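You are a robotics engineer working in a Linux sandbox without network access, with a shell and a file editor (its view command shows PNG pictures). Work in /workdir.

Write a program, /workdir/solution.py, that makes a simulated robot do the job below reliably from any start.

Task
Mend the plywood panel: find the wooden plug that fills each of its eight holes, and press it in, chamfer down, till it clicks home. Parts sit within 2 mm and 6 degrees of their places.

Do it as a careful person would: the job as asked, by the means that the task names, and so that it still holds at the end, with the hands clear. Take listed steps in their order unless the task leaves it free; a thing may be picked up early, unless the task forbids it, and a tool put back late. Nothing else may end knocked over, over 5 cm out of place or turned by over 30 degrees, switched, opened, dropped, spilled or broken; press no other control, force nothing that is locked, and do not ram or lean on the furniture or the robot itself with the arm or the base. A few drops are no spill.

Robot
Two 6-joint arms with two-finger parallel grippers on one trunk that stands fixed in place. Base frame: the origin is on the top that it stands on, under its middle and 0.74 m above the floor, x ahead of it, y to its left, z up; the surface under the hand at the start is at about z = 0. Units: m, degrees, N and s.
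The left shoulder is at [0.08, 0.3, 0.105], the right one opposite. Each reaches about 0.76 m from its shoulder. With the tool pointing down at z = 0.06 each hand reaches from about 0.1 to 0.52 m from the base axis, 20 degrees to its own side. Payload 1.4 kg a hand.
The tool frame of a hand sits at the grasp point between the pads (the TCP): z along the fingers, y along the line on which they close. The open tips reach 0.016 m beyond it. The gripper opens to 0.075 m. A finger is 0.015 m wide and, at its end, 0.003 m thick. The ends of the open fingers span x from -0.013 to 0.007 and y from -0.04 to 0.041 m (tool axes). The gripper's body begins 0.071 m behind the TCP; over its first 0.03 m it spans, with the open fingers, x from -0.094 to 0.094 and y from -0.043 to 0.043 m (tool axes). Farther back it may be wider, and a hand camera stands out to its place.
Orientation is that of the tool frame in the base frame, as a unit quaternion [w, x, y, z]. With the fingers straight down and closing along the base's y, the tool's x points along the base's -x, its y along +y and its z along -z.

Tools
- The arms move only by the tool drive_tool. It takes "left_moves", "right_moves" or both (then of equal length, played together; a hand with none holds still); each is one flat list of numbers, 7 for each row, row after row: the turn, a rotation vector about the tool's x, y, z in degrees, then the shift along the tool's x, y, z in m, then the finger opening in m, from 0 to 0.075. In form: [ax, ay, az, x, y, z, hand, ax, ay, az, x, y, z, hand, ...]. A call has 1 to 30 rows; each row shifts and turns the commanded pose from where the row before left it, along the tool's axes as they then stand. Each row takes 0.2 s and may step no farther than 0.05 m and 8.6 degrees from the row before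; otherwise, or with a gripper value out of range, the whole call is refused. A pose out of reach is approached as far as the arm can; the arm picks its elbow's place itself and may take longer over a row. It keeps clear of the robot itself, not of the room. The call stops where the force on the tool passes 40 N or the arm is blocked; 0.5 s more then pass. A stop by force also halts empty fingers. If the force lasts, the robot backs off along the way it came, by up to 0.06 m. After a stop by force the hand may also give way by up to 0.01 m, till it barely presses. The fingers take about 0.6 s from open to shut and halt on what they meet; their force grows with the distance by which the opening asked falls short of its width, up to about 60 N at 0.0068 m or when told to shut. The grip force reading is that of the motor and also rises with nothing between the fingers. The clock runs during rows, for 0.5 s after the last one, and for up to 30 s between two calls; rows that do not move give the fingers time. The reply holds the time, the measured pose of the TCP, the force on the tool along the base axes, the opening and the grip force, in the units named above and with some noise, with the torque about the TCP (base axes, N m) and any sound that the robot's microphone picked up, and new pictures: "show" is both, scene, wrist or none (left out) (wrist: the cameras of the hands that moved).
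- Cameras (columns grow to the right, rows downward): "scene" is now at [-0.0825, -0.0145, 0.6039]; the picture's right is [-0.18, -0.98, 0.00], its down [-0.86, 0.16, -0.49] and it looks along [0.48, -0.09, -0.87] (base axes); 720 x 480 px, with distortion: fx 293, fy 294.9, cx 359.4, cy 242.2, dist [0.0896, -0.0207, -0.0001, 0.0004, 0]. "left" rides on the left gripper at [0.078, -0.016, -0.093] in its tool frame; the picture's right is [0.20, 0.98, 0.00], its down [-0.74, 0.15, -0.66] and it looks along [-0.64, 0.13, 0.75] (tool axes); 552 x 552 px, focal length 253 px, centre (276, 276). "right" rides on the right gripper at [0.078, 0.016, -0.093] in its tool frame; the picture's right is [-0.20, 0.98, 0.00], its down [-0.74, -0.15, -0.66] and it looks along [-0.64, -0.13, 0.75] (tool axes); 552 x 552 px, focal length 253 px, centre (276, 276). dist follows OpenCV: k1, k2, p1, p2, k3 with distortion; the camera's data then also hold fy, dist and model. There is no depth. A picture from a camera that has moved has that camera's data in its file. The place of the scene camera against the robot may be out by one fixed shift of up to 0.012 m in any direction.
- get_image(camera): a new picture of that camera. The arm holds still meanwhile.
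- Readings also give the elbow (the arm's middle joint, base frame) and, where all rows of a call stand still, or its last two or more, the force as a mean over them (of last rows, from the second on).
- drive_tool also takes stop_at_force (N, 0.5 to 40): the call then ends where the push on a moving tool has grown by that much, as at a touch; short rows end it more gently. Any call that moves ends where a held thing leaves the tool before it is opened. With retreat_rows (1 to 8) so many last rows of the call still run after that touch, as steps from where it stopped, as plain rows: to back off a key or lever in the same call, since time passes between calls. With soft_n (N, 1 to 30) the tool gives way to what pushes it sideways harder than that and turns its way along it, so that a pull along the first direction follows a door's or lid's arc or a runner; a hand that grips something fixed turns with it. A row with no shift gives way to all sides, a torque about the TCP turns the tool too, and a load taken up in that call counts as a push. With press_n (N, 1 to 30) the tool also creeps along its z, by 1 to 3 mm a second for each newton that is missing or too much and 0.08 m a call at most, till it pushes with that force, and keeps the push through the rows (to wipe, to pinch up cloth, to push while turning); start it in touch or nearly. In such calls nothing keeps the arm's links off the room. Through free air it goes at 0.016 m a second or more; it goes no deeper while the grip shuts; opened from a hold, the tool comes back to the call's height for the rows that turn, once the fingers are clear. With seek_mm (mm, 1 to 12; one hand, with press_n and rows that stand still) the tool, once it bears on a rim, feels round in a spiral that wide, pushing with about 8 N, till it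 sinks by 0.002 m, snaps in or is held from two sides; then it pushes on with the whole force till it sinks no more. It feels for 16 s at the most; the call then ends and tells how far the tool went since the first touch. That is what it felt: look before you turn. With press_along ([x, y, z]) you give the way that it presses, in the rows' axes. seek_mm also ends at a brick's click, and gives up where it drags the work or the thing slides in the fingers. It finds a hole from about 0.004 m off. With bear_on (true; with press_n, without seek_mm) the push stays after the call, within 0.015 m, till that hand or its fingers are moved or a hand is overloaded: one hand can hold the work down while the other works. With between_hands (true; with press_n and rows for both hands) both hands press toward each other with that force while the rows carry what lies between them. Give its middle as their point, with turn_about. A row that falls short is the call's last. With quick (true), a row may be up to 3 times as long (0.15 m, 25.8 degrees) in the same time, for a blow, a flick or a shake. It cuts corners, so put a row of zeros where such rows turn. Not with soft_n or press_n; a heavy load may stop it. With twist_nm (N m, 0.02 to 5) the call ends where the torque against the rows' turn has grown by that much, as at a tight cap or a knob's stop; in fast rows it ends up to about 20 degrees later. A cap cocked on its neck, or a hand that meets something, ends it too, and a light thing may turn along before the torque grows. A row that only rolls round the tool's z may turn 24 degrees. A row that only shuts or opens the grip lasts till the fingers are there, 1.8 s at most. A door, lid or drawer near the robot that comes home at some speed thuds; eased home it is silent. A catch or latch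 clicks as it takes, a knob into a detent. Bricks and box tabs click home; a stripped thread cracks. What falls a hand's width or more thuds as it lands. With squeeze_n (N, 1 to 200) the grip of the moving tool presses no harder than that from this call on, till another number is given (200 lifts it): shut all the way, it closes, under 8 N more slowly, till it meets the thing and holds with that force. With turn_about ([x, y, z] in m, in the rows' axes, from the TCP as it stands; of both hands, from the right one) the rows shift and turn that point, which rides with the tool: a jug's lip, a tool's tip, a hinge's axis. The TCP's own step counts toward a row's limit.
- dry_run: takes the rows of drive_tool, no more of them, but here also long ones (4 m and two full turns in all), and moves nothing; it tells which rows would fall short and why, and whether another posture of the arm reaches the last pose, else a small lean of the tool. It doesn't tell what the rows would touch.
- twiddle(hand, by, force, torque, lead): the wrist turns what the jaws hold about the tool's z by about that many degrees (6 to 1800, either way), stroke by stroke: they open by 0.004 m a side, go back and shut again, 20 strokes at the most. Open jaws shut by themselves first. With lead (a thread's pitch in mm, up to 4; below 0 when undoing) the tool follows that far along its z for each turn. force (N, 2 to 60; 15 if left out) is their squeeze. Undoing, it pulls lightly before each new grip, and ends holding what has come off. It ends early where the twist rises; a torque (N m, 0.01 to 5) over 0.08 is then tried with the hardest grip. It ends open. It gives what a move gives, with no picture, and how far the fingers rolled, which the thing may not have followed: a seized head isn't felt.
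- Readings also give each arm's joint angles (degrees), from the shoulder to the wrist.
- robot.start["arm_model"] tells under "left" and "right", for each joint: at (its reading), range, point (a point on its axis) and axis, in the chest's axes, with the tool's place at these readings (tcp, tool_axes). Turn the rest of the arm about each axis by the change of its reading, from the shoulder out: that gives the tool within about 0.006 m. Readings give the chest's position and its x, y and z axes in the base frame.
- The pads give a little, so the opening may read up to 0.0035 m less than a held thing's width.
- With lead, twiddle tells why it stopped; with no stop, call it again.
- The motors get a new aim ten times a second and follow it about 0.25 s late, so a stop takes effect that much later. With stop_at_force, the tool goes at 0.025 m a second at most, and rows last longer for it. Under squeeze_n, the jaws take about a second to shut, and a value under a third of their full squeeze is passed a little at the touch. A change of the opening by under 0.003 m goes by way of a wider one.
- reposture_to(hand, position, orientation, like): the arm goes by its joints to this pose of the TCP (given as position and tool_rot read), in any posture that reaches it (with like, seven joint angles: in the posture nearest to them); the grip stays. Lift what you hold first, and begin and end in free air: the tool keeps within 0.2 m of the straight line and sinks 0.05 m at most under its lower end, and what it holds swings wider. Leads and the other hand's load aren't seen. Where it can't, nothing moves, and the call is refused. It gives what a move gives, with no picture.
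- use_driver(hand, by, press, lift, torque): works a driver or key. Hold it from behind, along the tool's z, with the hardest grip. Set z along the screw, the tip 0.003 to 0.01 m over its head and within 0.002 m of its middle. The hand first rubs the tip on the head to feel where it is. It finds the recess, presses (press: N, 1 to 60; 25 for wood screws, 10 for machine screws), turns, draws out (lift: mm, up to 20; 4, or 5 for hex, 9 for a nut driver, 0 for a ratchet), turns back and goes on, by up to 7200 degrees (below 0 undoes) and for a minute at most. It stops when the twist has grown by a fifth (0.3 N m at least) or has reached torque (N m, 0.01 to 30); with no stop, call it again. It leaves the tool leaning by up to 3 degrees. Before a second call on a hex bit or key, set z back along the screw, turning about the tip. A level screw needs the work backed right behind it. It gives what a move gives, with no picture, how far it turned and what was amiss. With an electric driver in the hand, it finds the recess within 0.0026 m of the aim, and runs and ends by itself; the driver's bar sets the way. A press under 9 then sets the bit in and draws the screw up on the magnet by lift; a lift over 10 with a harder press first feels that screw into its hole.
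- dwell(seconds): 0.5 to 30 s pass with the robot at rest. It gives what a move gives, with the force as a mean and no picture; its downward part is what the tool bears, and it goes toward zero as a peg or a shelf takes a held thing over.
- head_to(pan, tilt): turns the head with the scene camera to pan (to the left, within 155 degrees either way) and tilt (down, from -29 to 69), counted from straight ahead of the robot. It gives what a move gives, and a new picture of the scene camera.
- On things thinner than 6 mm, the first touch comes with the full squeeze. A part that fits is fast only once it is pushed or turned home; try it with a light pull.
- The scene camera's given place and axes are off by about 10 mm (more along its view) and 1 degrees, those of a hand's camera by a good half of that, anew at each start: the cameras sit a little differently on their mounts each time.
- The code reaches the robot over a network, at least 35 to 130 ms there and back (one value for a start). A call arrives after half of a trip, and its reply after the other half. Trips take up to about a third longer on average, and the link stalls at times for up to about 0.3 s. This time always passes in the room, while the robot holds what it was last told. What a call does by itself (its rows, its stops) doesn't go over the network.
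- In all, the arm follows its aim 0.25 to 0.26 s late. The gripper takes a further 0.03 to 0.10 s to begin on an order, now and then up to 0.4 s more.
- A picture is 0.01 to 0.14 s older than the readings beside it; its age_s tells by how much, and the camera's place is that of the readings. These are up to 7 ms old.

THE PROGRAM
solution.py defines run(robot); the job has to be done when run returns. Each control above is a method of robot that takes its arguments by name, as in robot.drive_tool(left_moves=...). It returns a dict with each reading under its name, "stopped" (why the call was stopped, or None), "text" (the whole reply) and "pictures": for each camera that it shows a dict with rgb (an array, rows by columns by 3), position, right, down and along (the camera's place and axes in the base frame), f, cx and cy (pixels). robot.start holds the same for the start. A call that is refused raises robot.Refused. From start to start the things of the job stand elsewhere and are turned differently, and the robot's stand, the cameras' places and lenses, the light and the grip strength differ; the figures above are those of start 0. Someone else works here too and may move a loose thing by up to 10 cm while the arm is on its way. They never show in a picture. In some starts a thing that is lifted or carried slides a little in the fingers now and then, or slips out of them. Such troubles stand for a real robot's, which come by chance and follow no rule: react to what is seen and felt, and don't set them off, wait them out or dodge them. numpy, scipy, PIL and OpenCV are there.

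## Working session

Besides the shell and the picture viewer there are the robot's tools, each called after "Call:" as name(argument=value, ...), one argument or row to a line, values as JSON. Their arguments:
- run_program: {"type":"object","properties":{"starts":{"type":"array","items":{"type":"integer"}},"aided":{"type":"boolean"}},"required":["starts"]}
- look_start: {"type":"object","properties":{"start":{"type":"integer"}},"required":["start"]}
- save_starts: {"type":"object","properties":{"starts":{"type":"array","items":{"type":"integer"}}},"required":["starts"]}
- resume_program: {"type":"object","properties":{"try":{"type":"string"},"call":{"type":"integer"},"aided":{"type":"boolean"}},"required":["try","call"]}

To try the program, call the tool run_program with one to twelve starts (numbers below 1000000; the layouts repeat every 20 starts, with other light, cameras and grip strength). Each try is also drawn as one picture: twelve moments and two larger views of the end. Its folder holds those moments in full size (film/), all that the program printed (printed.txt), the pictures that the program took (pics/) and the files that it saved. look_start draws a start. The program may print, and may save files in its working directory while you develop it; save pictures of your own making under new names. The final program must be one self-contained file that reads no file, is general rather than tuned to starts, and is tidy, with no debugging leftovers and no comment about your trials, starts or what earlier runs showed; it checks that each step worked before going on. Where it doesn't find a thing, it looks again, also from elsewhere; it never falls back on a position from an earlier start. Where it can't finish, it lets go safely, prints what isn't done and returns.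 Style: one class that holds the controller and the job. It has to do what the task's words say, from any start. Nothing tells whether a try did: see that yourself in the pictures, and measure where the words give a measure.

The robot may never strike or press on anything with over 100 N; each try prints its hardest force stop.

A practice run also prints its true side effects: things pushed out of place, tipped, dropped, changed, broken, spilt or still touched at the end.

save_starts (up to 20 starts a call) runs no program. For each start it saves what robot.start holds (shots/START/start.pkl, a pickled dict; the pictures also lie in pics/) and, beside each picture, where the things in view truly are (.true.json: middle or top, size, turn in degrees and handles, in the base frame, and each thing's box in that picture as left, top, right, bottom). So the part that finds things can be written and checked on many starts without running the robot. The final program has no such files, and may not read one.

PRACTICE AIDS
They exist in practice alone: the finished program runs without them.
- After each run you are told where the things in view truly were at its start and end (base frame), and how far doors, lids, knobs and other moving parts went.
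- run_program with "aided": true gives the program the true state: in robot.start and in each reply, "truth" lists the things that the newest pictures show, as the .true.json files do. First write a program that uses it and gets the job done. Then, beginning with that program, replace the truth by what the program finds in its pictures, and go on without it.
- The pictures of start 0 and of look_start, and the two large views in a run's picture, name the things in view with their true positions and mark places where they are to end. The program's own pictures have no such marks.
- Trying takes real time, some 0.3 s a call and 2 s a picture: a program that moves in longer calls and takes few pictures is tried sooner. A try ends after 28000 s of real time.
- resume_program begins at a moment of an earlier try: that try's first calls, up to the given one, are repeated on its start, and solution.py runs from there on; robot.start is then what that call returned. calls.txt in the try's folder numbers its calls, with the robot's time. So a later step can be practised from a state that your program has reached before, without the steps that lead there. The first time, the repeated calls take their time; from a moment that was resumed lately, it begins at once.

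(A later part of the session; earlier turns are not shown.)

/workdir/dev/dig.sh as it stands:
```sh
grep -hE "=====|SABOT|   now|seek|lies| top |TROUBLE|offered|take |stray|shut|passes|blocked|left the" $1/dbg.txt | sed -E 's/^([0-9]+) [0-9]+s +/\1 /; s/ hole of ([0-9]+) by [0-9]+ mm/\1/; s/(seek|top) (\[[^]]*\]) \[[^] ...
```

Call:
run_program(
  starts=[221,241,261,281,230,250],
)

```text
start 221: the program ran to its end; ended at 717 s after 423 calls; force stops 0; side effects: none; picture: runs/033_start221/film.png
truly, at the start (base frame, m): plywood panel middle [0.364, -0.284, 0.012], turned -95.0 degrees; medium round plug middle [0.345, -0.627, 0.012], turned -96.0 degrees; small boat plug middle [0.213, 0.048, 0.012], turned -108.0 degrees; tiny round plug middle [0.218, 0.138, 0.012], turned -94.0 degrees; large oval plug middle [0.141, 0.123, 0.012], turned -86.0 degrees; small oval plug middle [0.339, -0.724, 0.012], turned -131.0 degrees; large round plug middle [0.289, 0.125, 0.012], turned -94.0 degrees; large boat plug middle [0.267, -0.674, 0.012], turned -84.0 degrees; small round plug middle [0.14, 0.028, 0.012], turned -94.0 degrees; plug tray middle [0.214, 0.078, 0.006], turned -94.0 degrees; sound board middle [0.666, 0.054, 0.036], turned -90.0 degrees; sound board middle [0.67, 0.051, 0.012], turned -89.0 degrees; plug tray middle [0.339, -0.682, 0.006], turned -96.0 degrees
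truly, at the end (base frame, m): plywood panel middle [0.364, -0.284, 0.012], turned -95.0 degrees; medium round plug middle [0.325, -0.122, 0.025], turned -84.0 degrees; small boat plug middle [0.297, -0.226, 0.025], turned -95.0 degrees; tiny round plug middle [0.322, -0.322, 0.025], turned 92.0 degrees; large oval plug middle [0.287, -0.436, 0.025], turned 85.0 degrees; small oval plug middle [0.442, -0.14, 0.026], turned -95.0 degrees; large round plug middle [0.408, -0.221, 0.025], turned -97.0 degrees; large boat plug middle [0.421, -0.345, 0.025], turned -95.0 degrees; small round plug middle [0.384, -0.435, 0.025], turned 156.0 degrees; plug tray middle [0.339, -0.682, 0.006], turned -96.0 degrees; plug tray middle [0.214, 0.078, 0.006], turned -94.0 degrees

start 241: the program ran to its end; ended at 719 s after 420 calls; force stops 0; side effects: none; picture: runs/033_start241/film.png
truly, at the start (base frame, m): plywood panel middle [0.364, -0.284, 0.012], turned -95.0 degrees; medium round plug middle [0.345, -0.627, 0.012], turned -96.0 degrees; small boat plug middle [0.213, 0.048, 0.012], turned -108.0 degrees; tiny round plug middle [0.218, 0.138, 0.012], turned -94.0 degrees; large oval plug middle [0.141, 0.123, 0.012], turned -86.0 degrees; small oval plug middle [0.339, -0.724, 0.012], turned -131.0 degrees; large round plug middle [0.289, 0.125, 0.012], turned -94.0 degrees; large boat plug middle [0.267, -0.674, 0.012], turned -84.0 degrees; small round plug middle [0.14, 0.028, 0.012], turned -94.0 degrees; plug tray middle [0.214, 0.078, 0.006], turned -94.0 degrees; sound board middle [0.666, 0.054, 0.036], turned -90.0 degrees; sound board middle [0.67, 0.051, 0.012], turned -89.0 degrees; plug tray middle [0.339, -0.682, 0.006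], turned -96.0 degrees
truly, at the end (base frame, m): plywood panel middle [0.364, -0.284, 0.012], turned -95.0 degrees; medium round plug middle [0.325, -0.123, 0.025], turned 36.0 degrees; small boat plug middle [0.297, -0.227, 0.025], turned -95.0 degrees; tiny round plug middle [0.322, -0.322, 0.025], turned 92.0 degrees; large oval plug middle [0.287, -0.436, 0.025], turned 85.0 degrees; small oval plug middle [0.442, -0.14, 0.025], turned -95.0 degrees; large round plug middle [0.408, -0.221, 0.026], turned -115.0 degrees; large boat plug middle [0.421, -0.345, 0.025], turned -95.0 degrees; small round plug middle [0.384, -0.436, 0.025], turned 157.0 degrees; plug tray middle [0.339, -0.682, 0.006], turned -96.0 degrees; plug tray middle [0.214, 0.078, 0.006], turned -94.0 degrees; sealed glue tub middle [0.66, 0.7, 0.062], turned -105.0 degrees

start 261: the program ran to its end; ended at 641 s after 383 calls; force stops 0; side effects: none; picture: runs/033_start261/film.png
truly, at the start (base frame, m): plywood panel middle [0.364, -0.284, 0.012], turned -95.0 degrees; medium round plug middle [0.345, -0.627, 0.012], turned -96.0 degrees; small boat plug middle [0.213, 0.048, 0.012], turned -108.0 degrees; tiny round plug middle [0.218, 0.138, 0.012], turned -94.0 degrees; large oval plug middle [0.141, 0.123, 0.012], turned -86.0 degrees; small oval plug middle [0.339, -0.724, 0.012], turned -131.0 degrees; large round plug middle [0.289, 0.125, 0.012], turned -94.0 degrees; large boat plug middle [0.267, -0.674, 0.012], turned -84.0 degrees; small round plug middle [0.14, 0.028, 0.012], turned -94.0 degrees; plug tray middle [0.214, 0.078, 0.006], turned -94.0 degrees; sound board middle [0.666, 0.054, 0.036], turned -90.0 degrees; sound board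 middle [0.67, 0.051, 0.012], turned -89.0 degrees; plug tray middle [0.339, -0.682, 0.006], turned -96.0 degrees
truly, at the end (base frame, m): plywood panel middle [0.364, -0.284, 0.012], turned -95.0 degrees; medium round plug middle [0.325, -0.123, 0.025], turned -85.0 degrees; small boat plug middle [0.297, -0.227, 0.025], turned -95.0 degrees; tiny round plug middle [0.322, -0.322, 0.025], turned 92.0 degrees; large oval plug middle [0.287, -0.436, 0.025], turned 85.0 degrees; small oval plug middle [0.442, -0.14, 0.025], turned -95.0 degrees; large round plug middle [0.408, -0.221, 0.025], turned -98.0 degrees; large boat plug middle [0.421, -0.345, 0.025], turned -95.0 degrees; small round plug middle [0.384, -0.436, 0.025], turned 157.0 degrees; plug tray middle [0.339, -0.682, 0.006], turned -96.0 degrees; plug tray middle [0.214, 0.078, 0.006], turned -94.0 degrees; sealed glue tub middle [0.66, 0.7, 0.062], turned -105.0 degrees

start 281: the program ran to its end; ended at 653 s after 386 calls; force stops 0; side effects: none; picture: runs/033_start281/film.png
truly, at the start (base frame, m): plywood panel middle [0.364, -0.284, 0.012], turned -95.0 degrees; medium round plug middle [0.345, -0.627, 0.012], turned -96.0 degrees; small boat plug middle [0.213, 0.048, 0.012], turned -108.0 degrees; tiny round plug middle [0.218, 0.138, 0.012], turned -94.0 degrees; large oval plug middle [0.141, 0.123, 0.012], turned -86.0 degrees; small oval plug middle [0.339, -0.724, 0.012], turned -131.0 degrees; large round plug middle [0.289, 0.125, 0.012], turned -94.0 degrees; large boat plug middle [0.267, -0.674, 0.012], turned -84.0 degrees; small round plug middle [0.14, 0.028, 0.012], turned -94.0 degrees; plug tray middle [0.214, 0.078, 0.006], turned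 -94.0 degrees; sound board middle [0.666, 0.054, 0.036], turned -90.0 degrees; sound board middle [0.67, 0.051, 0.012], turned -89.0 degrees; plug tray middle [0.339, -0.682, 0.006], turned -96.0 degrees
truly, at the end (base frame, m): plywood panel middle [0.364, -0.284, 0.012], turned -95.0 degrees; medium round plug middle [0.325, -0.122, 0.025], turned 36.0 degrees; small boat plug middle [0.297, -0.226, 0.025], turned -95.0 degrees; tiny round plug middle [0.322, -0.322, 0.025], turned 92.0 degrees; large oval plug middle [0.287, -0.436, 0.025], turned 85.0 degrees; small oval plug middle [0.442, -0.14, 0.025], turned -94.0 degrees; large round plug middle [0.408, -0.221, 0.025], turned -98.0 degrees; large boat plug middle [0.421, -0.345, 0.025], turned -95.0 degrees; small round plug middle [0.384, -0.435, 0.025], turned 157.0 degrees; plug tray middle [0.339, -0.682, 0.006], turned -96.0 degrees; plug tray middle [0.214, 0.078, 0.006], turned -94.0 degrees

start 230: the program ran to its end; ended at 951 s after 524 calls; force stops 0; side effects: none; picture: runs/033_start230/film.png
truly, at the start (base frame, m): plywood panel middle [0.35, -0.271, 0.012], turned -85.0 degrees; medium round plug middle [0.347, -0.589, 0.012], turned -88.0 degrees; small boat plug middle [0.372, 0.088, 0.012], turned -100.0 degrees; tiny round plug middle [0.364, 0.177, 0.012], turned -86.0 degrees; large oval plug middle [0.29, 0.152, 0.012], turned -78.0 degrees; small oval plug middle [0.357, -0.686, 0.012], turned -123.0 degrees; large round plug middle [0.436, 0.174, 0.012], turned -86.0 degrees; large boat plug middle [0.278, -0.647, 0.012], turned -76.0 degrees; small round plug middle [0.302, 0.058, 0.012], turned -86.0 degrees; plug tray middle [0.368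, 0.118, 0.006], turned -86.0 degrees; sound board middle [0.666, 0.054, 0.036], turned -90.0 degrees; plug tray middle [0.35, -0.644, 0.006], turned -88.0 degrees; sound board middle [0.67, 0.051, 0.012], turned -89.0 degrees
truly, at the end (base frame, m): plywood panel middle [0.35, -0.271, 0.012], turned -84.0 degrees; medium round plug middle [0.283, -0.119, 0.025], turned -8.0 degrees; small boat plug middle [0.275, -0.226, 0.025], turned 96.0 degrees; tiny round plug middle [0.316, -0.315, 0.025], turned -125.0 degrees; large oval plug middle [0.302, -0.434, 0.025], turned 96.0 degrees; small oval plug middle [0.401, -0.115, 0.026], turned 96.0 degrees; large round plug middle [0.383, -0.2, 0.025], turned -95.0 degrees; large boat plug middle [0.418, -0.321, 0.025], turned -84.0 degrees; small round plug middle [0.397, -0.416, 0.025], turned -126.0 degrees; plug tray middle [0.35, -0.644, 0.006], turned -88.0 degrees; plug tray middle [0.368, 0.118, 0.006], turned -86.0 degrees
Trouble: the plug for the boat hole of 59 by 18 mm could not be placed for sure

start 250: the program ran to its end; ended at 737 s after 435 calls; force stops 0; side effects: none; picture: runs/033_start250/film.png
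truly, at the start (base frame, m): plywood panel middle [0.35, -0.271, 0.012], turned -85.0 degrees; small boat plug middle [0.372, 0.088, 0.012], turned -100.0 degrees; tiny round plug middle [0.364, 0.177, 0.012], turned -86.0 degrees; large oval plug middle [0.29, 0.152, 0.012], turned -78.0 degrees; small oval plug middle [0.357, -0.686, 0.012], turned -123.0 degrees; large round plug middle [0.436, 0.174, 0.012], turned -86.0 degrees; large boat plug middle [0.278, -0.647, 0.012], turned -76.0 degrees; small round plug middle [0.302, 0.058, 0.012], turned -86.0 degrees; plug tray middle [0.368, 0.118, 0.006], turned -86.0 degrees; sound board middle [0.666, 0.054, 0.036], turned -90.0 degrees; plug tray middle [0.35, -0.644, 0.006], turned -88.0 degrees; sound board middle [0.67, 0.051, 0.012], turned -89.0 degrees
truly, at the end (base frame, m): plywood panel middle [0.35, -0.271, 0.012], turned -84.0 degrees; medium round plug middle [0.283, -0.119, 0.025], turned -8.0 degrees; small boat plug middle [0.275, -0.226, 0.025], turned 95.0 degrees; tiny round plug middle [0.316, -0.315, 0.025], turned -127.0 degrees; large oval plug middle [0.302, -0.434, 0.026], turned 96.0 degrees; small oval plug middle [0.401, -0.115, 0.025], turned -84.0 degrees; large round plug middle [0.383, -0.2, 0.025], turned -116.0 degrees; large boat plug middle [0.418, -0.321, 0.025], turned -85.0 degrees; small round plug middle [0.397, -0.416, 0.025], turned -125.0 degrees; plug tray middle [0.35, -0.644, 0.006], turned -88.0 degrees; plug tray middle [0.368, 0.118, 0.006], turned -86.0 degrees
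```

```bash
cd /workdir && ls dev | head -80 && wc -l dev/a_head.py dev/b_arm.py dev/c_job.py solution.py && sh dev/dig.sh runs/033_start230 | cut -c1-200 | head -80
```

```text
a_head.py
b_arm.py
ba.py
ba2.py
c_job.py
cal.py
cal2.py
caldata.pkl
cfg.json
data025.pkl
data025b.pkl
dbg.py
dev.py
dig.sh
e1.py
e10.py
e11.py
e12.py
e2.py
e3.py
e4.py
e5.py
e6.py
e7.py
e8.py
e9.py
ed.py
ev.pkl
final_v1.py
held.pkl
holes.pkl
kin.py
lib0.py
lib1.py
lint.py
mkcal.py
mkheld.py
mktips.py
off.py
t1.py
t10.py
t11.py
t12.py
t13.py
t14.py
t15.py
t16.py
t17.py
t18.py
t19.py
t2.py
t20.py
t21.py
t22.py
t23.py
t24.py
t25.py
t26.py
t27.py
t28.py
t29.py
t3.py
t30.py
t31.py
t32.py
t33.py
t34.py
t35.py
t36.py
t37.py
t38.py
t39.py
t4.py
t40.py
t41.py
t42.py
t43.py
t44.py
t45.py
t46.py
   516 dev/a_head.py
   424 dev/b_arm.py
   573 dev/c_job.py
  1567 solution.py
  3080 total

42  round25 1 |shut 0.0235 0.0254 |seek [ 0.1 -0.5 -0.3 -0.3 -0.6 -0. ] False |lies [ 1.5 -1.2 -0. 0.2 -1.1 -0.5] 1.0 |top [-0.2 -0.2 0.2 1.6 -0. 6.1] True
79  boat59 1 |shut 0.0167 0.0184
102  boat59 2 |shut 0.0164 0.0184 |seek [-1.6 2. 0.3 -1.6 0.6 1.6] False |lies [ 0.2 5.4 0.4 0.4 2.4 -1.3] 0.96
132  boat59 3 |stray [[1.04, 8, ([ 0.281, -0.232, 0.043])], [0.77, 67, ([ 0.418, -0.204, 0.032])]] |stray [[1.28, 11, ([ 0.281, -0.224, 0.035])], [0.86, 80, ([ 0.378, -0.233, 0.024])]] |stray [[0.97, 
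150  boat59 4 |stray [[1.29, 11, ([ 0.281, -0.224, 0.035])], [0.88, 77, ([ 0.377, -0.232, 0.024])]] |stray [[1.03, 10, ([ 0.283, -0.231, 0.041])], [0.57, 10, ([ 0.407, -0.196, 0.039])]] |stray [[1.3, 
182  boat59 5 |stray [[1.5, 2, ([ 0.303, -0.019, 0.013])], [0.9, 87, ([ 0.394, -0.068, 0.026])]] |shut 0.0166 0.0184 |seek [-0.1 0.2 -0.2 0.6 -0.4 -1.1] False |lies [ 0.4 0.2 0.4 0.1 -0.1 -0.5] 0.98 |
218  oval62 1 |shut 0.0289 0.0305
241  oval62 2 |shut 0.0292 0.0305 |seek [ 0.3 0. -0. 0.2 -0.4 1.9] False |lies [-2.5 -1.5 0.5 0.3 -0.5 -0.2] 0.91 |top [-0.5 -0.2 -0.1 1.1 -0.9 6.5] True
278  round20 1 |shut 0.0184 0.0205
301  round20 2 |shut 0.0186 0.0205 |seek [-0.1 -0.2 -0.6 -0.4 0.6 1.2] False |lies [-0.2 -1.7 -0. -0.1 0. -1.2] 1.0 |top [ 0. -0. 0.3 0.7 -0.1 6.1] True
339  round40 1 |shut 0.0383 0.0403
362  round40 2 |shut 0.0385 0.0403 |seek [-0.2 -0.2 0.1 -0. -0.3 2.7] False |lies [ 0. -1.3 0. 0.1 -0.5 0.4] 1.0 |top [-0.2 -0.2 -0.2 2.4 0.4 6.6] True
399  boat83 1 |shut 0.0266 0.0283 |seek [ 0.3 0. 0.7 -0.5 -0.1 0.6] False |lies [ 0.9 1.1 -0.5 0.1 0. 0.6] 0.95 |top [-0.1 0.3 -0.2 1.4 -1.7 6.5] True
438  round30 1 |shut 0.0285 0.0304 |seek [-0.3 -0.2 -0.3 0.7 0.2 0.4] False |lies [-2.5 -1. 0. 0.6 0.1 -2. ] 1.0 |top [-0.1 0.2 -0.2 0.7 -0.7 6.3] True
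474  oval46 1 |shut 0.0191 0.0205
497  oval46 2 |shut 0.0191 0.0205 |seek [-1. 0. -0. -0.7 0.1 0.4] True
```

```bash
cd /workdir && grep -B50 "placed for sure" runs/033_start230/dbg.txt | cut -c1-170
```

```text
45 112s blob [0.295 0.152] [[62, 0.04, 1.0, 19.5], [40, 0.68, 0.29, 22.2]]
45 112s plan right True 1.0083 [0.3091 0.0615 0.019 ] 12.1089
51 119s down [ 0.2  0.1 -0.2  0.7  0.5  1. ]
52 121s shut 0.0235 0.0254
54 122s grip [ 0.   0.  -0.   0.3 -0.5  0.6] 0.97
56 126s grip [-0.   0.   0.  -0.1  0.1  0.3] 1.0
56 126s panel [ 0.1 -0.1  0.  -0.3  0.5  0.3] 1.0 185 1.0 37
63 133s   landed [-0.2  0.1 -0.1 -0.7 -1.2  4.8] [-0.4, 0.0, 1.0]
65       >> stopped in row 2 (right hand): the force on the tool changed by as much as was asked; the commanded pose now l  
65 151s   seek [ 0.1 -0.5 -0.3 -0.3 -0.6 -0. ] [-2.4, 1.4, -0.8] False
71 157s   lies [ 1.5 -1.2 -0.   0.2 -1.1 -0.5] 1.0
77       >> stopped in row 9 (right hand): the force on the tool changed by as much as was asked; the commanded pose now l snap 
77 166s   top [-0.2 -0.2  0.2  1.6 -0.   6.1] [-1.8, 0.6, 0.7] True
79 168s ===== boat hole of 59 by 18 mm 1
82 174s blob [0.378 0.095] [[59, 0.12, 0.97, 18.2], [46, 0.27, 0.33, 15.8]]
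82 174s blob [0.298 0.157] [[62, 0.02, 0.76, 18.7], [40, 0.6, 0.13, 18.9]]
82 174s plan left False 12.678 [0.3776 0.0931 0.0182] 79.9675
88 181s down [ 0.1 -0.   0.1 -1.  -0.2  1.3]
89 182s shut 0.0167 0.0184
91 184s grip [-0.  -0.  -0.2 -0.4  0.3  2.1] 0.93
93 186s spots 75
93 186s relay to [ 0.2938 -0.0165  0.016 ] 0.0
98       >> stopped in row 2 (left hand): the force on the tool changed by as much as was asked; the commanded pose now li  
102 198s ===== boat hole of 59 by 18 mm 2
105 206s blob [ 0.294 -0.017] [[59, 0.03, 0.98, 13.6], [46, 0.27, 0.31, 7.2]]
105 206s plan right True 1.2671 [ 0.2956 -0.0174  0.0136] 0.412
111 211s down [-0.1  0.1 -0.2  0.2  0.6  0.4]
112 213s shut 0.0164 0.0184
114 214s grip [-0.  -0.  -0.2 -0.2 -0.9 -0.3] 0.89
117 219s grip [ 0.  -0.   0.1 -0.   0.1  0.3] 0.77
117 219s    slid [ -0.  -13.9   0.1  -0.1   0.4  -4.4] 0.72
117 219s panel [ 0.  -0.  -0.2  0.5  0.3 -0.4] 1.0 268 1.0 33
124 225s   landed [ 0.4  0.1 -0.4 -0.4  1.5  4.1] [-3.9, -2.2, 0.5]
126       >> stopped in row 2 (right hand): the force on the tool changed by as much as was asked; the commanded pose now l  
126 243s   seek [-1.6  2.   0.3 -1.6  0.6  1.6] [0.1, 0.1, 0.8] False
132 249s   lies [ 0.2  5.4  0.4  0.4  2.4 -1.3] 0.96
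132 249s ===== boat hole of 59 by 18 mm 3
134 251s stray [[1.04, 8, array([ 0.281, -0.232,  0.043])], [0.77, 67, array([ 0.418, -0.204,  0.032])]]
134 251s watch [ 0.2834 -0.2245] 0
136 266s stray [[1.28, 11, array([ 0.281, -0.224,  0.035])], [0.86, 80, array([ 0.378, -0.233,  0.024])]]
138 275s stray [[0.97, 6, array([ 0.281, -0.231,  0.041])], [0.57, 37, array([ 0.38 , -0.223,  0.041])]]
138 275s watch [ 0.2813 -0.2241] 0
140 286s stray [[1.29, 12, array([ 0.282, -0.225,  0.034])], [0.9, 80, array([ 0.374, -0.233,  0.027])]]
142 294s stray [[1.02, 5, array([ 0.281, -0.227,  0.035])], [0.67, 64, array([ 0.379, -0.17 ,  0.035])]]
142 294s watch [ 0.2823 -0.2254] 0
144 306s stray [[1.3, 12, array([ 0.281, -0.224,  0.036])], [0.83, 74, array([ 0.375, -0.233,  0.027])]]
146 314s stray [[1.07, 10, array([ 0.283, -0.231,  0.04 ])], [0.62, 13, array([ 0.376, -0.216,  0.044])]]
146 314s watch [ 0.2814 -0.2239] 0
148 324s stray [[1.29, 12, array([ 0.281, -0.224,  0.036])], [0.92, 77, array([ 0.378, -0.232,  0.024])]]
150 332s stray [[1.06, 10, array([ 0.283, -0.231,  0.04 ])], [0.57, 11, array([ 0.407, -0.197,  0.041])]]
150 332s TROUBLE the plug for the boat hole of 59 by 18 mm could not be placed for sure
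```

```bash
cd /workdir && sed -n '/^150 332s TROUBLE/,/oval hole of 62/p' runs/033_start230/dbg.txt | cut -c1-170 | head -60; cat dev/c_job.py
```

```text
150 332s TROUBLE the plug for the boat hole of 59 by 18 mm could not be placed for sure
150 332s ===== boat hole of 59 by 18 mm 4
150 332s watch [ 0.2812 -0.2237] 0
152 343s stray [[1.29, 11, array([ 0.281, -0.224,  0.035])], [0.88, 77, array([ 0.377, -0.232,  0.024])]]
154 352s stray [[1.03, 10, array([ 0.283, -0.231,  0.041])], [0.57, 10, array([ 0.407, -0.196,  0.039])]]
154 352s watch [ 0.2812 -0.224 ] 0
156 363s stray [[1.3, 12, array([ 0.281, -0.223,  0.035])], [0.91, 79, array([ 0.375, -0.232,  0.027])]]
158 372s stray [[1.04, 11, array([ 0.283, -0.231,  0.041])], [0.79, 63, array([ 0.418, -0.205,  0.033])]]
158 372s watch [ 0.2813 -0.2234] 0
160 382s stray [[1.3, 11, array([ 0.281, -0.224,  0.035])], [0.93, 80, array([ 0.372, -0.232,  0.025])]]
162 391s stray [[1.11, 11, array([ 0.283, -0.231,  0.041])], [0.63, 70, array([ 0.295, -0.137,  0.036])]]
162 391s plan right True 2.059 [ 0.2828 -0.2314  0.0408] 97.4057
168 408s down [-0.1  0.   0.   1.   0.   1.5]
169 409s shut 0.0165 0.0184
171 410s grip [ 0.   0.   0.8 -2.1 -0.3 -0.4] 0.68
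171 410s    slid [-0.   5.3  0.1  0.6 -0.2 -0.8] 0.86
173 413s spots 62
173 413s relay to [ 0.2976 -0.0156  0.016 ] 0.0
178       >> stopped in row 3 (right hand): the force on the tool changed by as much as was asked; the commanded pose now l  
182 425s ===== boat hole of 59 by 18 mm 5
184 426s blob [ 0.301 -0.019] [[59, 0.04, 0.99, 13.1], [46, 0.28, 0.31, 12.3]]
184 426s stray [[1.5, 2, array([ 0.303, -0.019,  0.013])], [0.9, 87, array([ 0.394, -0.068,  0.026])]]
184 426s plan right True 1.2894 [ 0.3033 -0.0192  0.0131] -0.9054
190 437s down [-0.3 -0.2  0.1 -0.5  0.1 -1.9]
191 438s shut 0.0166 0.0184
193 440s grip [-0.  -0.  -0.1  0.6 -0.8  0.8] 0.88
195 443s grip [ 0.  -0.   0.4 -0.   0.2  0.3] 0.9
195 443s panel [-0.  -0.   0.1 -0.2 -0.4 -0.3] 1.0 280 1.0 35
202 449s   landed [ 0.2 -0.1 -0.1  0.7 -0.2  5.3] [-0.5, -0.8, 0.5]
204       >> stopped in row 2 (right hand): the force on the tool changed by as much as was asked; the commanded pose now l  
204 468s   seek [-0.1  0.2 -0.2  0.6 -0.4 -1.1] [-2.4, -1.2, -0.6] False
210 474s   lies [ 0.4  0.2  0.4  0.1 -0.1 -0.5] 0.98
216       >> stopped in row 8 (right hand): the force on the tool changed by as much as was asked; the commanded pose now l snap 
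216 481s   top [-0.1  0.3  0.2  0.5  1.2  5.6] [-0.4, -0.7, 0.3] True
218 484s ===== oval hole of 62 by 31 mm 1

    # ------------------------------------------------------------ finding the plugs

    @staticmethod
    def plug_of(hole):
        return Record(kind=hole.kind, length=hole.length - PLAY, width=hole.width - PLAY)

    @staticmethod
    def name_of(hole):
        return f"{hole.kind} hole of {hole.length * 1000:.0f} by {hole.width * 1000:.0f} mm"

    def others(self, hole):
        """The other holes for which it is known where their plugs lie."""
        return [other for other in self.holes if other is not hole and other.plug is not None]

    def spot_plugs(self, view):
        """Tell for each plug on a tray or the table which hole it fills, and note where it lies."""
        centre = view.pose[:2, 3] + 0.08 * view.pose[:2, 2]
        rgb, known, grid = overhead(view, level(*centre, TRAY_FLOOR + PLUG_HEIGHT, 0), 0.24, 0.24, 0.001)
        grid = np.dstack([grid + centre, np.full(known.shape, TRAY_FLOOR + PLUG_HEIGHT)])
        spotted = []
        for blob in blobs(opened(woody(rgb), 3) & known, known):
            if not 250 < blob.sum() < 4500:
                continue
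            top = PLUG_HEIGHT + (0 if bluish(rgb[grown(blob, 15) & ~blob]).mean() > 0.4 else TRAY_FLOOR)
            plane = on_plane(view.pose[:3, 3], grid, top)[..., :2]
            middle, _, length, width = spread_of(plane[blob])
            if np.linalg.norm(middle - view.pose[:2, 3]) > 2 * (view.pose[2, 3] - top):
                continue
            holes = [hole for hole in self.holes if not hole.filled
                     and -0.006 < length - hole.length < 0.03 and -0.006 < width - hole.width < 0.03]
            matches = [(match_plug(view, blob, plane, top, self.plug_of(hole)), hole) for hole in holes]
            matches.sort(key=lambda pair: pair[0].misfit - 0.3 * pair[0].support)
            self.trace('blob', np.round(middle, 3), [(round(h.length * 1e3), round(a.misfit, 2), round(a.support, 2), round(a.pose[2, 3] * 1e3, 1)) for a, h in matches[:2]])
            if matches and matches[0][0].misfit < 0.22 and matches[0][0].support > 0.65:
                spotted.append(matches[0])
        # Nearer plugs are seen better, so they have the last word.
        spotted.sort(key=lambda pair: -np.linalg.norm((pair[0].pose - view.pose)[:3, 3]))
        for match, hole in spotted:
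            for other in self.holes:
                if other.plug is not None and np.linalg.norm((other.plug - match.pose)[:2, 3]) < 0.012:
                    other.plug = None
            hole.plug, hole.last = match.pose, match.pose[:2, 3]
        return [hole for _, hole in spotted]

    def without_holes(self, view):
        """A picture in which the rims of the holes, and the plugs that are home, are masked."""
        clear = view.clear.copy()
        for hole in self.holes:
            rim = placed(hole, self.panel @ hole.pose)[0]
            shown = np.r_[rim, rim + (PLUG_HEIGHT - HOLE_DEPTH) * UP] if hole.filled else rim
            if carry(inverse(view.pose), shown)[:, 2].min() > 0.03:
                corners = cv2.convexHull(np.round(pixels(view, shown)).astype(np.int32))
                cv2.polylines(clear, [corners], True, 0, 3)
                if hole.filled:
                    cv2.fillConvexPoly(clear, corners, 0)
        return Record(**{**vars(view), "clear": clear})

    def over_panel(self, point, margin=0.0):
        x, y, _ = np.abs(carry(inverse(self.panel), np.r_[point[:2], 0]))
        return x < PANEL.length / 2 + margin and y < PANEL.width / 2 + margin

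    def floor_at(self, point):
        """About how high a plug's foot lies at a place."""
        if any(np.linalg.norm((self.panel @ hole.pose)[:2, 3] - point[:2]) < 0.012 for hole in self.holes):
            return PANEL_TOP - 0.7 * HOLE_DEPTH
        return PANEL_TOP if self.over_panel(point) else TRAY_FLOOR / 2

    def spot_stray(self, view, hole, near):
        """Look round a place for a plug that may lie on the panel, askew or on its side."""
        rgb, known, grid = overhead(view, level(*near, PANEL_TOP, 0), 0.16, 0.16, 0.001)
        grid = np.dstack([grid + near, np.full(known.shape, PANEL_TOP)])
        mask, shape = plug_coloured(rgb, known), self.plug_of(hole)
        for other in self.others(hole):
            if np.linalg.norm(other.plug[:2, 3] - near) < 0.3:
                mask &= ~grown(silhouette(view, grid, other, other.plug), 5)
        fits = [match_stray(view, blob, grid, self.floor_at(grid[blob].mean(0)), shape)
                for blob in blobs(opened(mask, 7), np.ones_like(known))
                if 0.3 * PLUG_HEIGHT < blob.sum() * 1e-6 / shape.length < 3 * shape.width + 0.03]
        self.trace('stray', [(round(f.merit, 2), round(tilt_of(f.pose) / DEG), np.round(f.pose[:3, 3], 3)) for f in sorted(fits, key=lambda f: -f.merit)[:2]])
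        best = max(fits, key=lambda fit: fit.merit, default=None)
        return best.pose if best is not None and best.merit > 1.1 else None

    def sight_plug(self, view, hole, near):
        """Note where a hole's plug lies, if a picture shows it flat or straying round a place."""
        flat = any(other is hole for other in self.spot_plugs(view))
        stray = self.spot_stray(view, hole, near) if hole.stray or not flat else None
        hole.stray = not flat or (stray is not None and tilt_of(stray) > 25 * DEG)
        if hole.stray:
            hole.plug, hole.last = stray, hole.last if stray is None else stray[:2, 3]

    def hints(self):
        """The places of small patches of wood that the scene camera shows, the clearest first."""
        rgb, known, grid = overhead(self.look("scene"), level(0.36, -0.25, PLUG_HEIGHT, 0), 0.28, 0.7, 0.002)
        patches = [blob for blob in blobs(woody(rgb) & known, known) if 35 < blob.sum() < 1200]
        patches.sort(key=lambda blob: -np.mean(1 - rgb[blob][:, 2] / rgb[blob][:, 0]))
        return [grid[blob].mean(0) + [0.36, -0.25] for blob in patches[:14]]

    def nearer_hand(self, point):
        return min(self.hands, key=lambda hand: np.linalg.norm(point[:2] - self.arms[hand].points[0, :2]))

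    def watch(self, hand, point, roll=0):
        """Look down at a place from well above it."""
        foot, bearing = self.arms[hand].points[0, :2], self.bearing(hand, point)
        reach = np.clip(np.linalg.norm(point - foot), 0.2, 0.47)
        spot = np.r_[foot + reach * np.array([np.cos(bearing), np.sin(bearing)]), 0.09 if self.held else 0.12]
        poses = [self.leaning(hand, spot, bearing + turn, lean * DEG)
                 for turn in (roll, 0, 1.2, -1.2) for lean in (10, 20, 0, 30)]
        self.travel(hand, next((pose for pose in poses if self.posture(hand, pose) is not None), None),
                    None if self.held else OPEN)
        return self.look(hand)

    def unexplained(self, hints):
        """Those of some places at which no plug is known to lie, each with a roll for the camera."""
        tried = []
        for point in hints:
            plugs = [hole.plug[:2, 3] for hole in self.holes if hole.plug is not None]
            if all(np.linalg.norm(point - other) > 0.03 for other in tried + plugs):
                tried.append(point)
                yield point, 0

    def take_stock(self, hints):
        """Look at each patch of wood till a plug is known for every hole."""
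        for point, roll in self.unexplained(hints):
            self.trace('watch', point, roll)
            self.spot_plugs(self.watch(self.nearer_hand(point), point, roll))
            if all(hole.plug is not None for hole in self.holes):
                return

    def likely_places(self, last):
        """Where a plug was last seen and round there, then where wood shows, then everywhere."""
        table = [(np.array([x, y]), 30 * DEG)
                 for y in np.arange(0.2, -0.85, -0.14) for x in (0.2, 0.33, 0.46)]
        if last is not None:
            table.sort(key=lambda place: np.linalg.norm(place[0] - last))
            yield from [(last, 0), (last, 50 * DEG), (last, -50 * DEG)] + table[:7]
            table = table[7:]
        yield from self.unexplained(self.hints())
        yield from table

    def search(self, hole):
        for point, roll in self.likely_places(hole.last):
            self.trace('watch', point, roll)
            self.sight_plug(self.watch(self.nearer_hand(point), point, roll), hole, point)
            if hole.plug is not None:
                return
        hole.tries += TRIES // 2
        raise RuntimeError(f"the plug for the {self.name_of(hole)} was not found")

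    # ------------------------------------------------------------ picking up and putting down

    def room_for(self, hole, grasp):
        """How far the open fingers would stay from the other plugs."""
        rims = [placed(self.plug_of(other), other.plug)[0] for other in self.others(hole)]
        side = hole.width / 2 + 0.01
        tips = carry(grasp, np.array(list(product((-0.01, 0.006), (-side, side), [TIP[2]]))))
        return min([np.linalg.norm((rim[:, None] - tips)[..., :2], axis=2).min() for rim in rims], default=1)

    @staticmethod
    def stance(hole):
        """A level frame on top of a plug, along whose y the fingers close, and what they will span."""
        up = hole.plug[:3, 2]
        middle, toward = hole.plug[:3, 3] - up * PLUG_HEIGHT / 2, np.arctan2(up[1], up[0])
        if tilt_of(hole.plug) > 55 * DEG:
            return level(*middle + (hole.width / 2 - 0.002) * UP, toward + np.pi / 2), PLUG_HEIGHT + PLAY
        yaw = toward if hole.kind == "round" else yaw_of(hole.plug)
        return level(*middle + PLUG_HEIGHT / 2 * UP, yaw), hole.width

    def plan_grasp(self, hole, former=None):
        """The hand and pose that take a plug with the least lean and twist.

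        Only an upright grasp by the right hand is direct, that is, fit to put the plug in its hole.
        """
        top, span = self.stance(hole)
        point, plans = top[:3, 3] - BITE * UP, []
        for hand in {"right", self.nearer_hand(point)}:
            bearing = self.bearing(hand, point)
            if hole.kind == "round" and tilt_of(hole.plug) < 15 * DEG:
                headings = [(bearing + roll * DEG, 0) for roll in range(-100, 101, 20)]
            else:
                headings = [(yaw_of(top) + (end + twist) * DEG, abs(twist))
                            for end in (0, 180) for twist in (0, 14, -14, 28, -28)]
            for (heading, twist), pitch, aside in product(headings, (0, 10, 19, 28), (0, 10, -10)):
                roll = abs(wrap(heading - bearing)) / DEG
                awkward = (hand == "left") + twist + pitch + 2.5 * abs(aside)
                grasp = (level(*point, heading) @ motion([aside * DEG, -pitch * DEG, 0, 0, 0, 0])
                         @ DOWN @ shift(0, 0, -TIP[2]))
                cramped = max(0, 0.012 - self.room_for(hole, grasp)) * 1000
                change = 0 if former is None else abs(wrap(heading - former.heading)) * 3
                if roll < 125:
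                    cost = 10 * (awkward > 0) + awkward + roll / 40 + cramped + change
                    plans.append(Record(hand=hand, grasp=grasp, heading=heading, twist=twist, top=top,
                                        span=span, direct=awkward == 0, cost=cost))
        for plan in sorted(plans, key=lambda plan: plan.cost):
            if all(self.posture(plan.hand, shift(0, 0, z) @ plan.grasp) is not None for z in (0.014, -0.002)):
                return plan
        raise RuntimeError(f"the plug for the {self.name_of(hole)} lies out of reach")

    def approach(self, hole):
        """Hover over a plug and look again, till it lies where it is expected; gives the grasp."""
        plan = None
        for _ in range(5):
            if hole.plug is None:
                self.search(hole)
            before, plan = hole.plug, self.plan_grasp(hole, plan)
            point = carry(plan.grasp, np.array([0, 0, -0.045]))
            self.travel(plan.hand, self.upright(plan.hand, point, plan.heading), OPEN)
            self.sight_plug(self.look(plan.hand), hole, before[:2, 3])
            if hole.plug is not None and np.linalg.norm((hole.plug - before)[:3, 3]) < 0.02:
                former, plan = plan, self.plan_grasp(hole, plan)
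                if plan.hand == former.hand and abs(wrap(plan.heading - former.heading)) < 45 * DEG:
                    return plan
        raise RuntimeError(f"the plug for the {self.name_of(hole)} could not be placed for sure")

    def pick(self, hole, plan):
        """Grip a plug and lift it, and see how it sits in the fingers."""
        hand, on_side = plan.hand, plan.span != hole.width
        gap = plan.span + (0.024 if hole.stray else 0.016) + hole.length * np.sin(plan.twist * DEG) / 2
< truncated lines 254-338 >
...ke_offered(self.tool("right") @ held.grip @ OVER)
            held.origin, held.slid, self.working = level(0.3, 0, PLUG_HEIGHT, 0), True, "left"
            held.hole.failures, held.hole.fallen = 0, True
        finally:
            self.drive("left", [], rest=2, squeeze_n=200)
            empty = "left" if self.working == "right" else "right"
            self.withdraw(empty, OPEN, (0.01, 0.025, 0.04, 0.055))
            self.park(empty)
        self.see_grip(self.look("left"), SNUG)

    def take_offered(self, plug):
        """Close the left hand gently on the free end of the offered plug; gives the grip."""
        grip = shift(0, 0, TIP[2] - 0.004) @ DOWN
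        for back in (0.08, 0.05, 0.035):
            self.move("left", plug @ inverse(grip) @ shift(0, 0, -back), opening=OPEN)
            fit = match_offered(self.look("left"), self.plug_of(self.held.hole), plug)
            self.trace('offered', step_of(inverse(plug) @ fit.pose), round(fit.support, 2))
            plug[:3, 3] = fit.pose[:3, 3] if fit.support > 0.6 else plug[:3, 3]
        if fit.support <= 0.6:
            raise RuntimeError("the left hand does not see the plug that it is to take")
        self.land("left", plug @ inverse(grip), (0.026, 0.018, 0.011, 0.006), plug[:3, 2])
        for _ in range(4):
            self.land("left", plug @ inverse(grip), (0.003, 0.001, 0, 0), plug[:3, 2])
            self.trace('take', step_of(grip @ inverse(plug) @ self.tool("left")))
            miss = self.grip("left", self.held.span, 0.002, squeeze_n=25)
            if not miss:
                return shift(0, 0, -0.002) @ grip
            # Too wide is on the other hand's fingertips, too narrow is short of the plug.
            plug = plug @ shift(0, 0, 0.0025 * np.sign(miss))
        raise RuntimeError("the left hand could not take the plug")

    def hover_over(self, hand, goal):
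        """An upright pose from which the tool comes down to a goal, or None."""
        point = carry(goal, np.array([0, 0, -0.01])) + [0, 0, max(0.02, TRAVEL - 0.01 - goal[2, 3])]
        return self.upright(hand, point, yaw_of(goal @ DOWN))

    def put_down(self, hand, plug):
        """Set the held plug down at a pose."""
        goal = plug @ inverse(self.held.grip)
        self.travel(hand, self.hover_over(hand, goal))
        self.move(hand, shift(0, 0, 0.012) @ goal, pace=0.015)
        self.land(hand, goal, (0.007, 0.002))
        self.push(hand, 4, 0.012)
        self.release(hand)
        self.rise(hand)

    @staticmethod
    def free_spots(view, hole):
        """Poses on bare table or tray floor, in a picture, with room for a plug and the fingers."""
        centre, cell = view.pose[:2, 3], 0.003
        rgb, known, grid = overhead(view, level(*centre, 0, 0), 0.27, 0.27, cell)
        rgb = cv2.medianBlur(rgb, 5)
        table = bluish(rgb) & known
        light = 1.2 * np.median(rgb[..., 2][table]) if table.any() else 120
        tray = known & ~table & ~woody(rgb) & (rgb[..., 0] < light)
        rooms = [(clearance(table) * cell - 0.002, 0), (clearance(tray) * cell - 0.008, TRAY_FLOOR)]
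        for (room, floor), yaw in product(rooms, np.arange(0, 180, 30) * DEG):
            half = (hole.length - hole.width) / 2 / cell
            end = np.round(half * np.array([np.sin(yaw), np.cos(yaw)])).astype(int)
            ends = np.minimum(np.roll(room, end, (0, 1)), np.roll(room, -end, (0, 1)))
            spare = np.minimum(room - 0.014, ends - 0.007) - hole.width / 2
            for row, column in zip(*np.nonzero(spare[::3, ::3] > 0)):
                yield (level(*(centre + grid[3 * row, 3 * column]), floor + PLUG_HEIGHT, yaw),
                       spare[3 * row, 3 * column])

    def bring_nearer(self, hand):
        """Set the held plug down where the right hand can take it upright."""
        hole, foot = self.held.hole, self.arms["right"].points[0, :2]
        turns = np.arange(-72, 73, 12) * DEG
        points = sorted(foot + 0.39 * np.c_[np.cos(turns), np.sin(turns)],
                        key=lambda point: np.linalg.norm(point - self.held.origin[:2, 3]))
        room = 0.012 if self.held.span == hole.width else 0.045     # a leaning hand needs more
        for point in [point for point in points if not self.over_panel(point, 0.02)][:3]:
            spots = []
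            for spot, spare in self.free_spots(self.watch(hand, point), hole):
                far = np.linalg.norm(spot[:2, 3] - foot)
                if 0.22 < far < 0.46 and spot[0, 3] > 0.13:
                    way = np.linalg.norm((spot - self.held.origin)[:2, 3])
                    spots.append((2 * max(far - 0.41, 0) + 0.2 * way - 2 * min(spare, room), spot))
            self.trace('spots', len(spots))
            for _, spot in sorted(spots, key=lambda pair: pair[0])[:150]:
                for plug in (spot, spot @ level(0, 0, 0, np.pi)):
                    if self.can_relay(hand, plug):
                        self.trace('relay to', plug[:3, 3], yaw_of(plug) / DEG)
                        return self.put_down(hand, plug)
        raise RuntimeError("there is no free spot for a far plug")

    def can_relay(self, hand, plug):
        """Whether a hand can set the held plug at a pose, and the right hand take it from there."""
        goal = plug @ inverse(self.held.grip)
        if self.posture(hand, shift(0, 0, 0.012) @ goal) is None or self.hover_over(hand, goal) is None:
            return False
        bearing = self.bearing("right", plug[:3, 3])
        point = plug[:3, 3] + [0.012 * np.cos(bearing), 0.012 * np.sin(bearing), 0.025]
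        return any(self.posture("right", level(*point, yaw_of(plug) + end) @ DOWN) is not None
                   for end in (0, np.pi))

    # ------------------------------------------------------------ pressing a plug home

    def push(self, hand, force, depth=0.03):
        """Press down till the push has grown by some force; the command then rests at the tool."""
        aims = [shift(0, 0, -z) @ self.arms[hand].aim for z in np.arange(0.0025, depth + 0.001, 0.0025)]
        return not self.drive(hand, aims, rest=0, stop_at_force=force)

    def seat_of(self, hole, panel, height):
        """The pose of the held plug at some height over its seat, turned so that it suits the arm."""
        seat = panel @ hole.pose @ shift(0, 0, PLUG_HEIGHT - HOLE_DEPTH)
        bearing = self.bearing("right", seat[:3, 3])
        turns = np.arange(0, 360, 30 if hole.kind == "round" else 180) * DEG
        turns = sorted(turns, key=lambda turn: abs(wrap(yaw_of(seat) + turn - bearing)))
        for elbow, turn in product((ELBOW, STRETCHED), turns):
            turned = seat @ level(0, 0, 0, turn)
            tool = turned @ inverse(self.held.grip)
            if all(self.posture("right", shift(0, 0, z) @ tool, elbow) is not None for z in (0, height)):
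                return shift(0, 0, height) @ turned
        raise RuntimeError(f"the {self.name_of(hole)} lies out of reach")

    def sight_hole(self, hole):
        """Hover over a hole with its plug and measure both; gives the seat."""
        for _ in range(3):
            hover = self.seat_of(hole, self.panel, 0.03)
            self.travel("right", hover @ inverse(self.held.grip))
            view = self.look("right")
            self.see_grip(view, STEADY)
            rim = placed(hole, view.tool @ self.held.grip)[0]
            corners = np.round(pixels(view, np.r_[rim, rim - [0, 0, PLUG_HEIGHT]])).astype(np.int32)
            cv2.fillConvexPoly(view.clear, cv2.convexHull(corners), 0)
            fit = self.fit_panel(view, IN_PLACE, (8, 5, 3, 2))
            panel = view.pose @ fit.pose
            own = fit_outline(view, fit.pose, *placed(hole, hole.pose), ON_SPOT, (2,))
            self.trace('panel', step_of(inverse(self.panel @ hole.pose) @ panel @ hole.pose), round(fit.support, 2), fit.seen, round(own.support, 2), own.seen)
            if fit.support > 0.5 and own.support > 0.6:
                self.panel = level(*panel[:2, 3], PANEL_TOP, yaw_of(panel))
                seat = view.pose @ own.pose @ hole.pose @ shift(0, 0, PLUG_HEIGHT - HOLE_DEPTH)
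                return seat @ level(0, 0, 0, wrap(yaw_of(hover) - yaw_of(seat)) if hole.kind == "round" else
                                    np.pi * round(wrap(yaw_of(hover) - yaw_of(seat)) / np.pi))
            self.refind_panel()
        raise RuntimeError(f"the {self.name_of(hole)} is not where it was")

    def refind_panel(self):
        """Look for the panel afresh, in case it has been moved."""
        for roll in (0, 50 * DEG, -50 * DEG):
            view = self.watch("right", self.panel[:2, 3], roll)
            before = self.panel
            guess = locate_panel(view, before[:2, 3], 0.36, yaw_of(before) + np.arange(-30, 31, 2) * DEG)
            if guess is not None:
                self.panel = guess
                fit = self.fit_panel(view, MOVED, (24, 16, 10, 6, 3, 2))
                self.trace('refind', step_of(inverse(before) @ view.pose @ fit.pose), fit.support)
                found = view.pose @ fit.pose
                self.panel = level(*found[:2, 3], PANEL_TOP, yaw_of(found)) if fit.support > 0.5 else before
                if fit.support > 0.5:
                    return

    def insert(self, hole):
        """Put the held plug in its hole and press it home; tells whether it has left the hand."""
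        for aside in (0, 0.001, -0.001):
            seat = self.sight_hole(hole)
            if self.held.slid and hole.tries < TRIES // 2:
                break
            hole.failures += 1
            rim = seat @ shift(hole.aside + aside, 0, HOLE_DEPTH) @ inverse(self.held.grip)
            self.move("right", shift(0, 0, 0.012) @ rim, pace=0.01)
            self.fast = False
            self.land("right", rim, (0.009, 0.006, 0.0035, 0.0015, 0, -0.002))
            self.trace('  landed', step_of(inverse(seat) @ self.tool("right") @ self.held.grip), self.reading["right_wrist_force"])
            if self.drive("right", [], rest=2, press_n=15, seek_mm=2):
                self.push("right", 2)
            self.trace('  seek', step_of(inverse(seat) @ self.tool("right") @ self.held.grip), self.reading["right_wrist_force"], self.fast)
            if self.fast or (self.tool("right") @ self.held.grip - seat)[2, 3] < 0.0045:
                self.release("right")
                if not self.fast and self.lies_level(hole, seat):
                    self.press_top(seat)
                    hole.failures += 2
                self.rise("right")
                hole.filled, hole.plug, hole.stray = self.fast, seat, not self.fast
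                return True
        return False

    def lies_level(self, hole, seat):
        """Look whether a plug has gone into its hole with both ends; if not, mend the aim."""
        self.travel("right", self.upright("right", seat[:3, 3] + 0.061 * UP, yaw_of(seat)), OPEN)
        fit = fit_plug(self.look("right"), self.plug_of(hole), shift(0, 0, 0.002) @ seat, LOOSE,
                       floor=seat[2, 3] - PLUG_HEIGHT + HOLE_DEPTH + 0.001)
        miss = step_of(inverse(seat) @ fit.pose)
        self.trace('  lies', miss, round(fit.support, 2))
        if abs(miss[1]) > max(5 * DEG, 0.003 / hole.length):
            hole.aside = np.clip(hole.aside + 0.001 * np.sign(miss[1]), -0.002, 0.002)
            return False
        return fit.support > 0.7 and np.hypot(*miss[3:5]) < 0.0025

    def press_top(self, seat):
        """Press a plug that lies in its hole with the shut fingertips."""
        above = shift(0, 0, 0.008) @ seat @ DOWN @ shift(0, 0, -TIP[2])
        self.drive("right", [], opening=0, rest=3)
        self.move("right", shift(0, 0, 0.005) @ above, pace=0.01)
        self.land("right", above, (0.002, 0, -0.002))
        for force in (12, 20):
            if not self.fast:
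                self.push("right", force, 0.04)
                self.trace('  top', step_of(inverse(above) @ self.tool("right")), self.reading["right_wrist_force"], self.fast)
        self.drive("right", [shift(0, 0, z) @ self.arms["right"].aim for z in (0.005, 0.01)])

    # ------------------------------------------------------------ the job

    def trace(self, *a):
        pass

    def serve(self, hole):
        """Take a hole's plug home, or nearer if it lies too far for that."""
        plan = self.approach(hole)
        self.trace('plan', plan.hand, plan.direct, plan.cost, hole.plug[:3, 3], yaw_of(hole.plug) / DEG)
        self.pick(hole, plan)
        if plan.direct and not hole.stray and not self.upside_down(hole) and self.insert(hole):
            return
        if self.upside_down(hole) and self.can_turn_over():
            self.turn_over()
        self.bring_nearer(self.working)

    @staticmethod
    def upside_down(hole):
        """A chamfer is too small to see, but a plug that keeps failing to click is the wrong way up."""
        return hole.failures >= (4 if hole.fallen else 9)

    def let_go(self):
        """Set down what the hand holds: on a free spot, where it lay, or else where the hand is."""
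        def lower(hand):
            self.push(hand, 4, 0.15)
            self.release(hand)

        for way in (self.bring_nearer, lambda hand: self.put_down(hand, self.held.origin), lower):
            if self.held:
                self.attempt(way, self.working)
        self.attempt(self.rise, self.working)

    def attempt(self, step, *arguments):
        """Do a step, and tell whether it went through."""
        try:
            step(*arguments)
            return True
        except (RuntimeError, ValueError, LookupError, cv2.error, self.robot.Refused) as trouble:
            print("Trouble:", trouble)
            self.trace('TROUBLE', trouble)
            return False

    def fill_holes(self):
        """Serve the holes whose plugs lie nearest first, which clears room for the far ones."""
        def rank(hole):
            far = 1 if hole.last is None else np.linalg.norm(hole.last - self.arms["right"].points[0, :2])
            return hole.tries // (TRIES // 2), not hole.stray, far

        while todo := [hole for hole in self.holes if not hole.filled and hole.tries < TRIES]:
            hole = min(todo, key=rank)
            hole.tries += 1
            self.trace('=====', self.name_of(hole), hole.tries)
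            if not self.attempt(self.serve, hole):
                self.let_go()

    def mend(self):
        if self.attempt(self.survey):
            hints = self.hints()
            self.attempt(self.calibrate_left)
            self.attempt(self.take_stock, hints)
            self.fill_holes()
        for hand in HANDS:
            self.attempt(self.park, hand)
        for hole in self.holes:
            if not hole.filled:
                print(f"Not done: the {self.name_of(hole)} has no plug home.")
        if len(self.holes) < HOLE_COUNT:
            print(f"Not done: only {len(self.holes)} of the {HOLE_COUNT} holes were found.")
```

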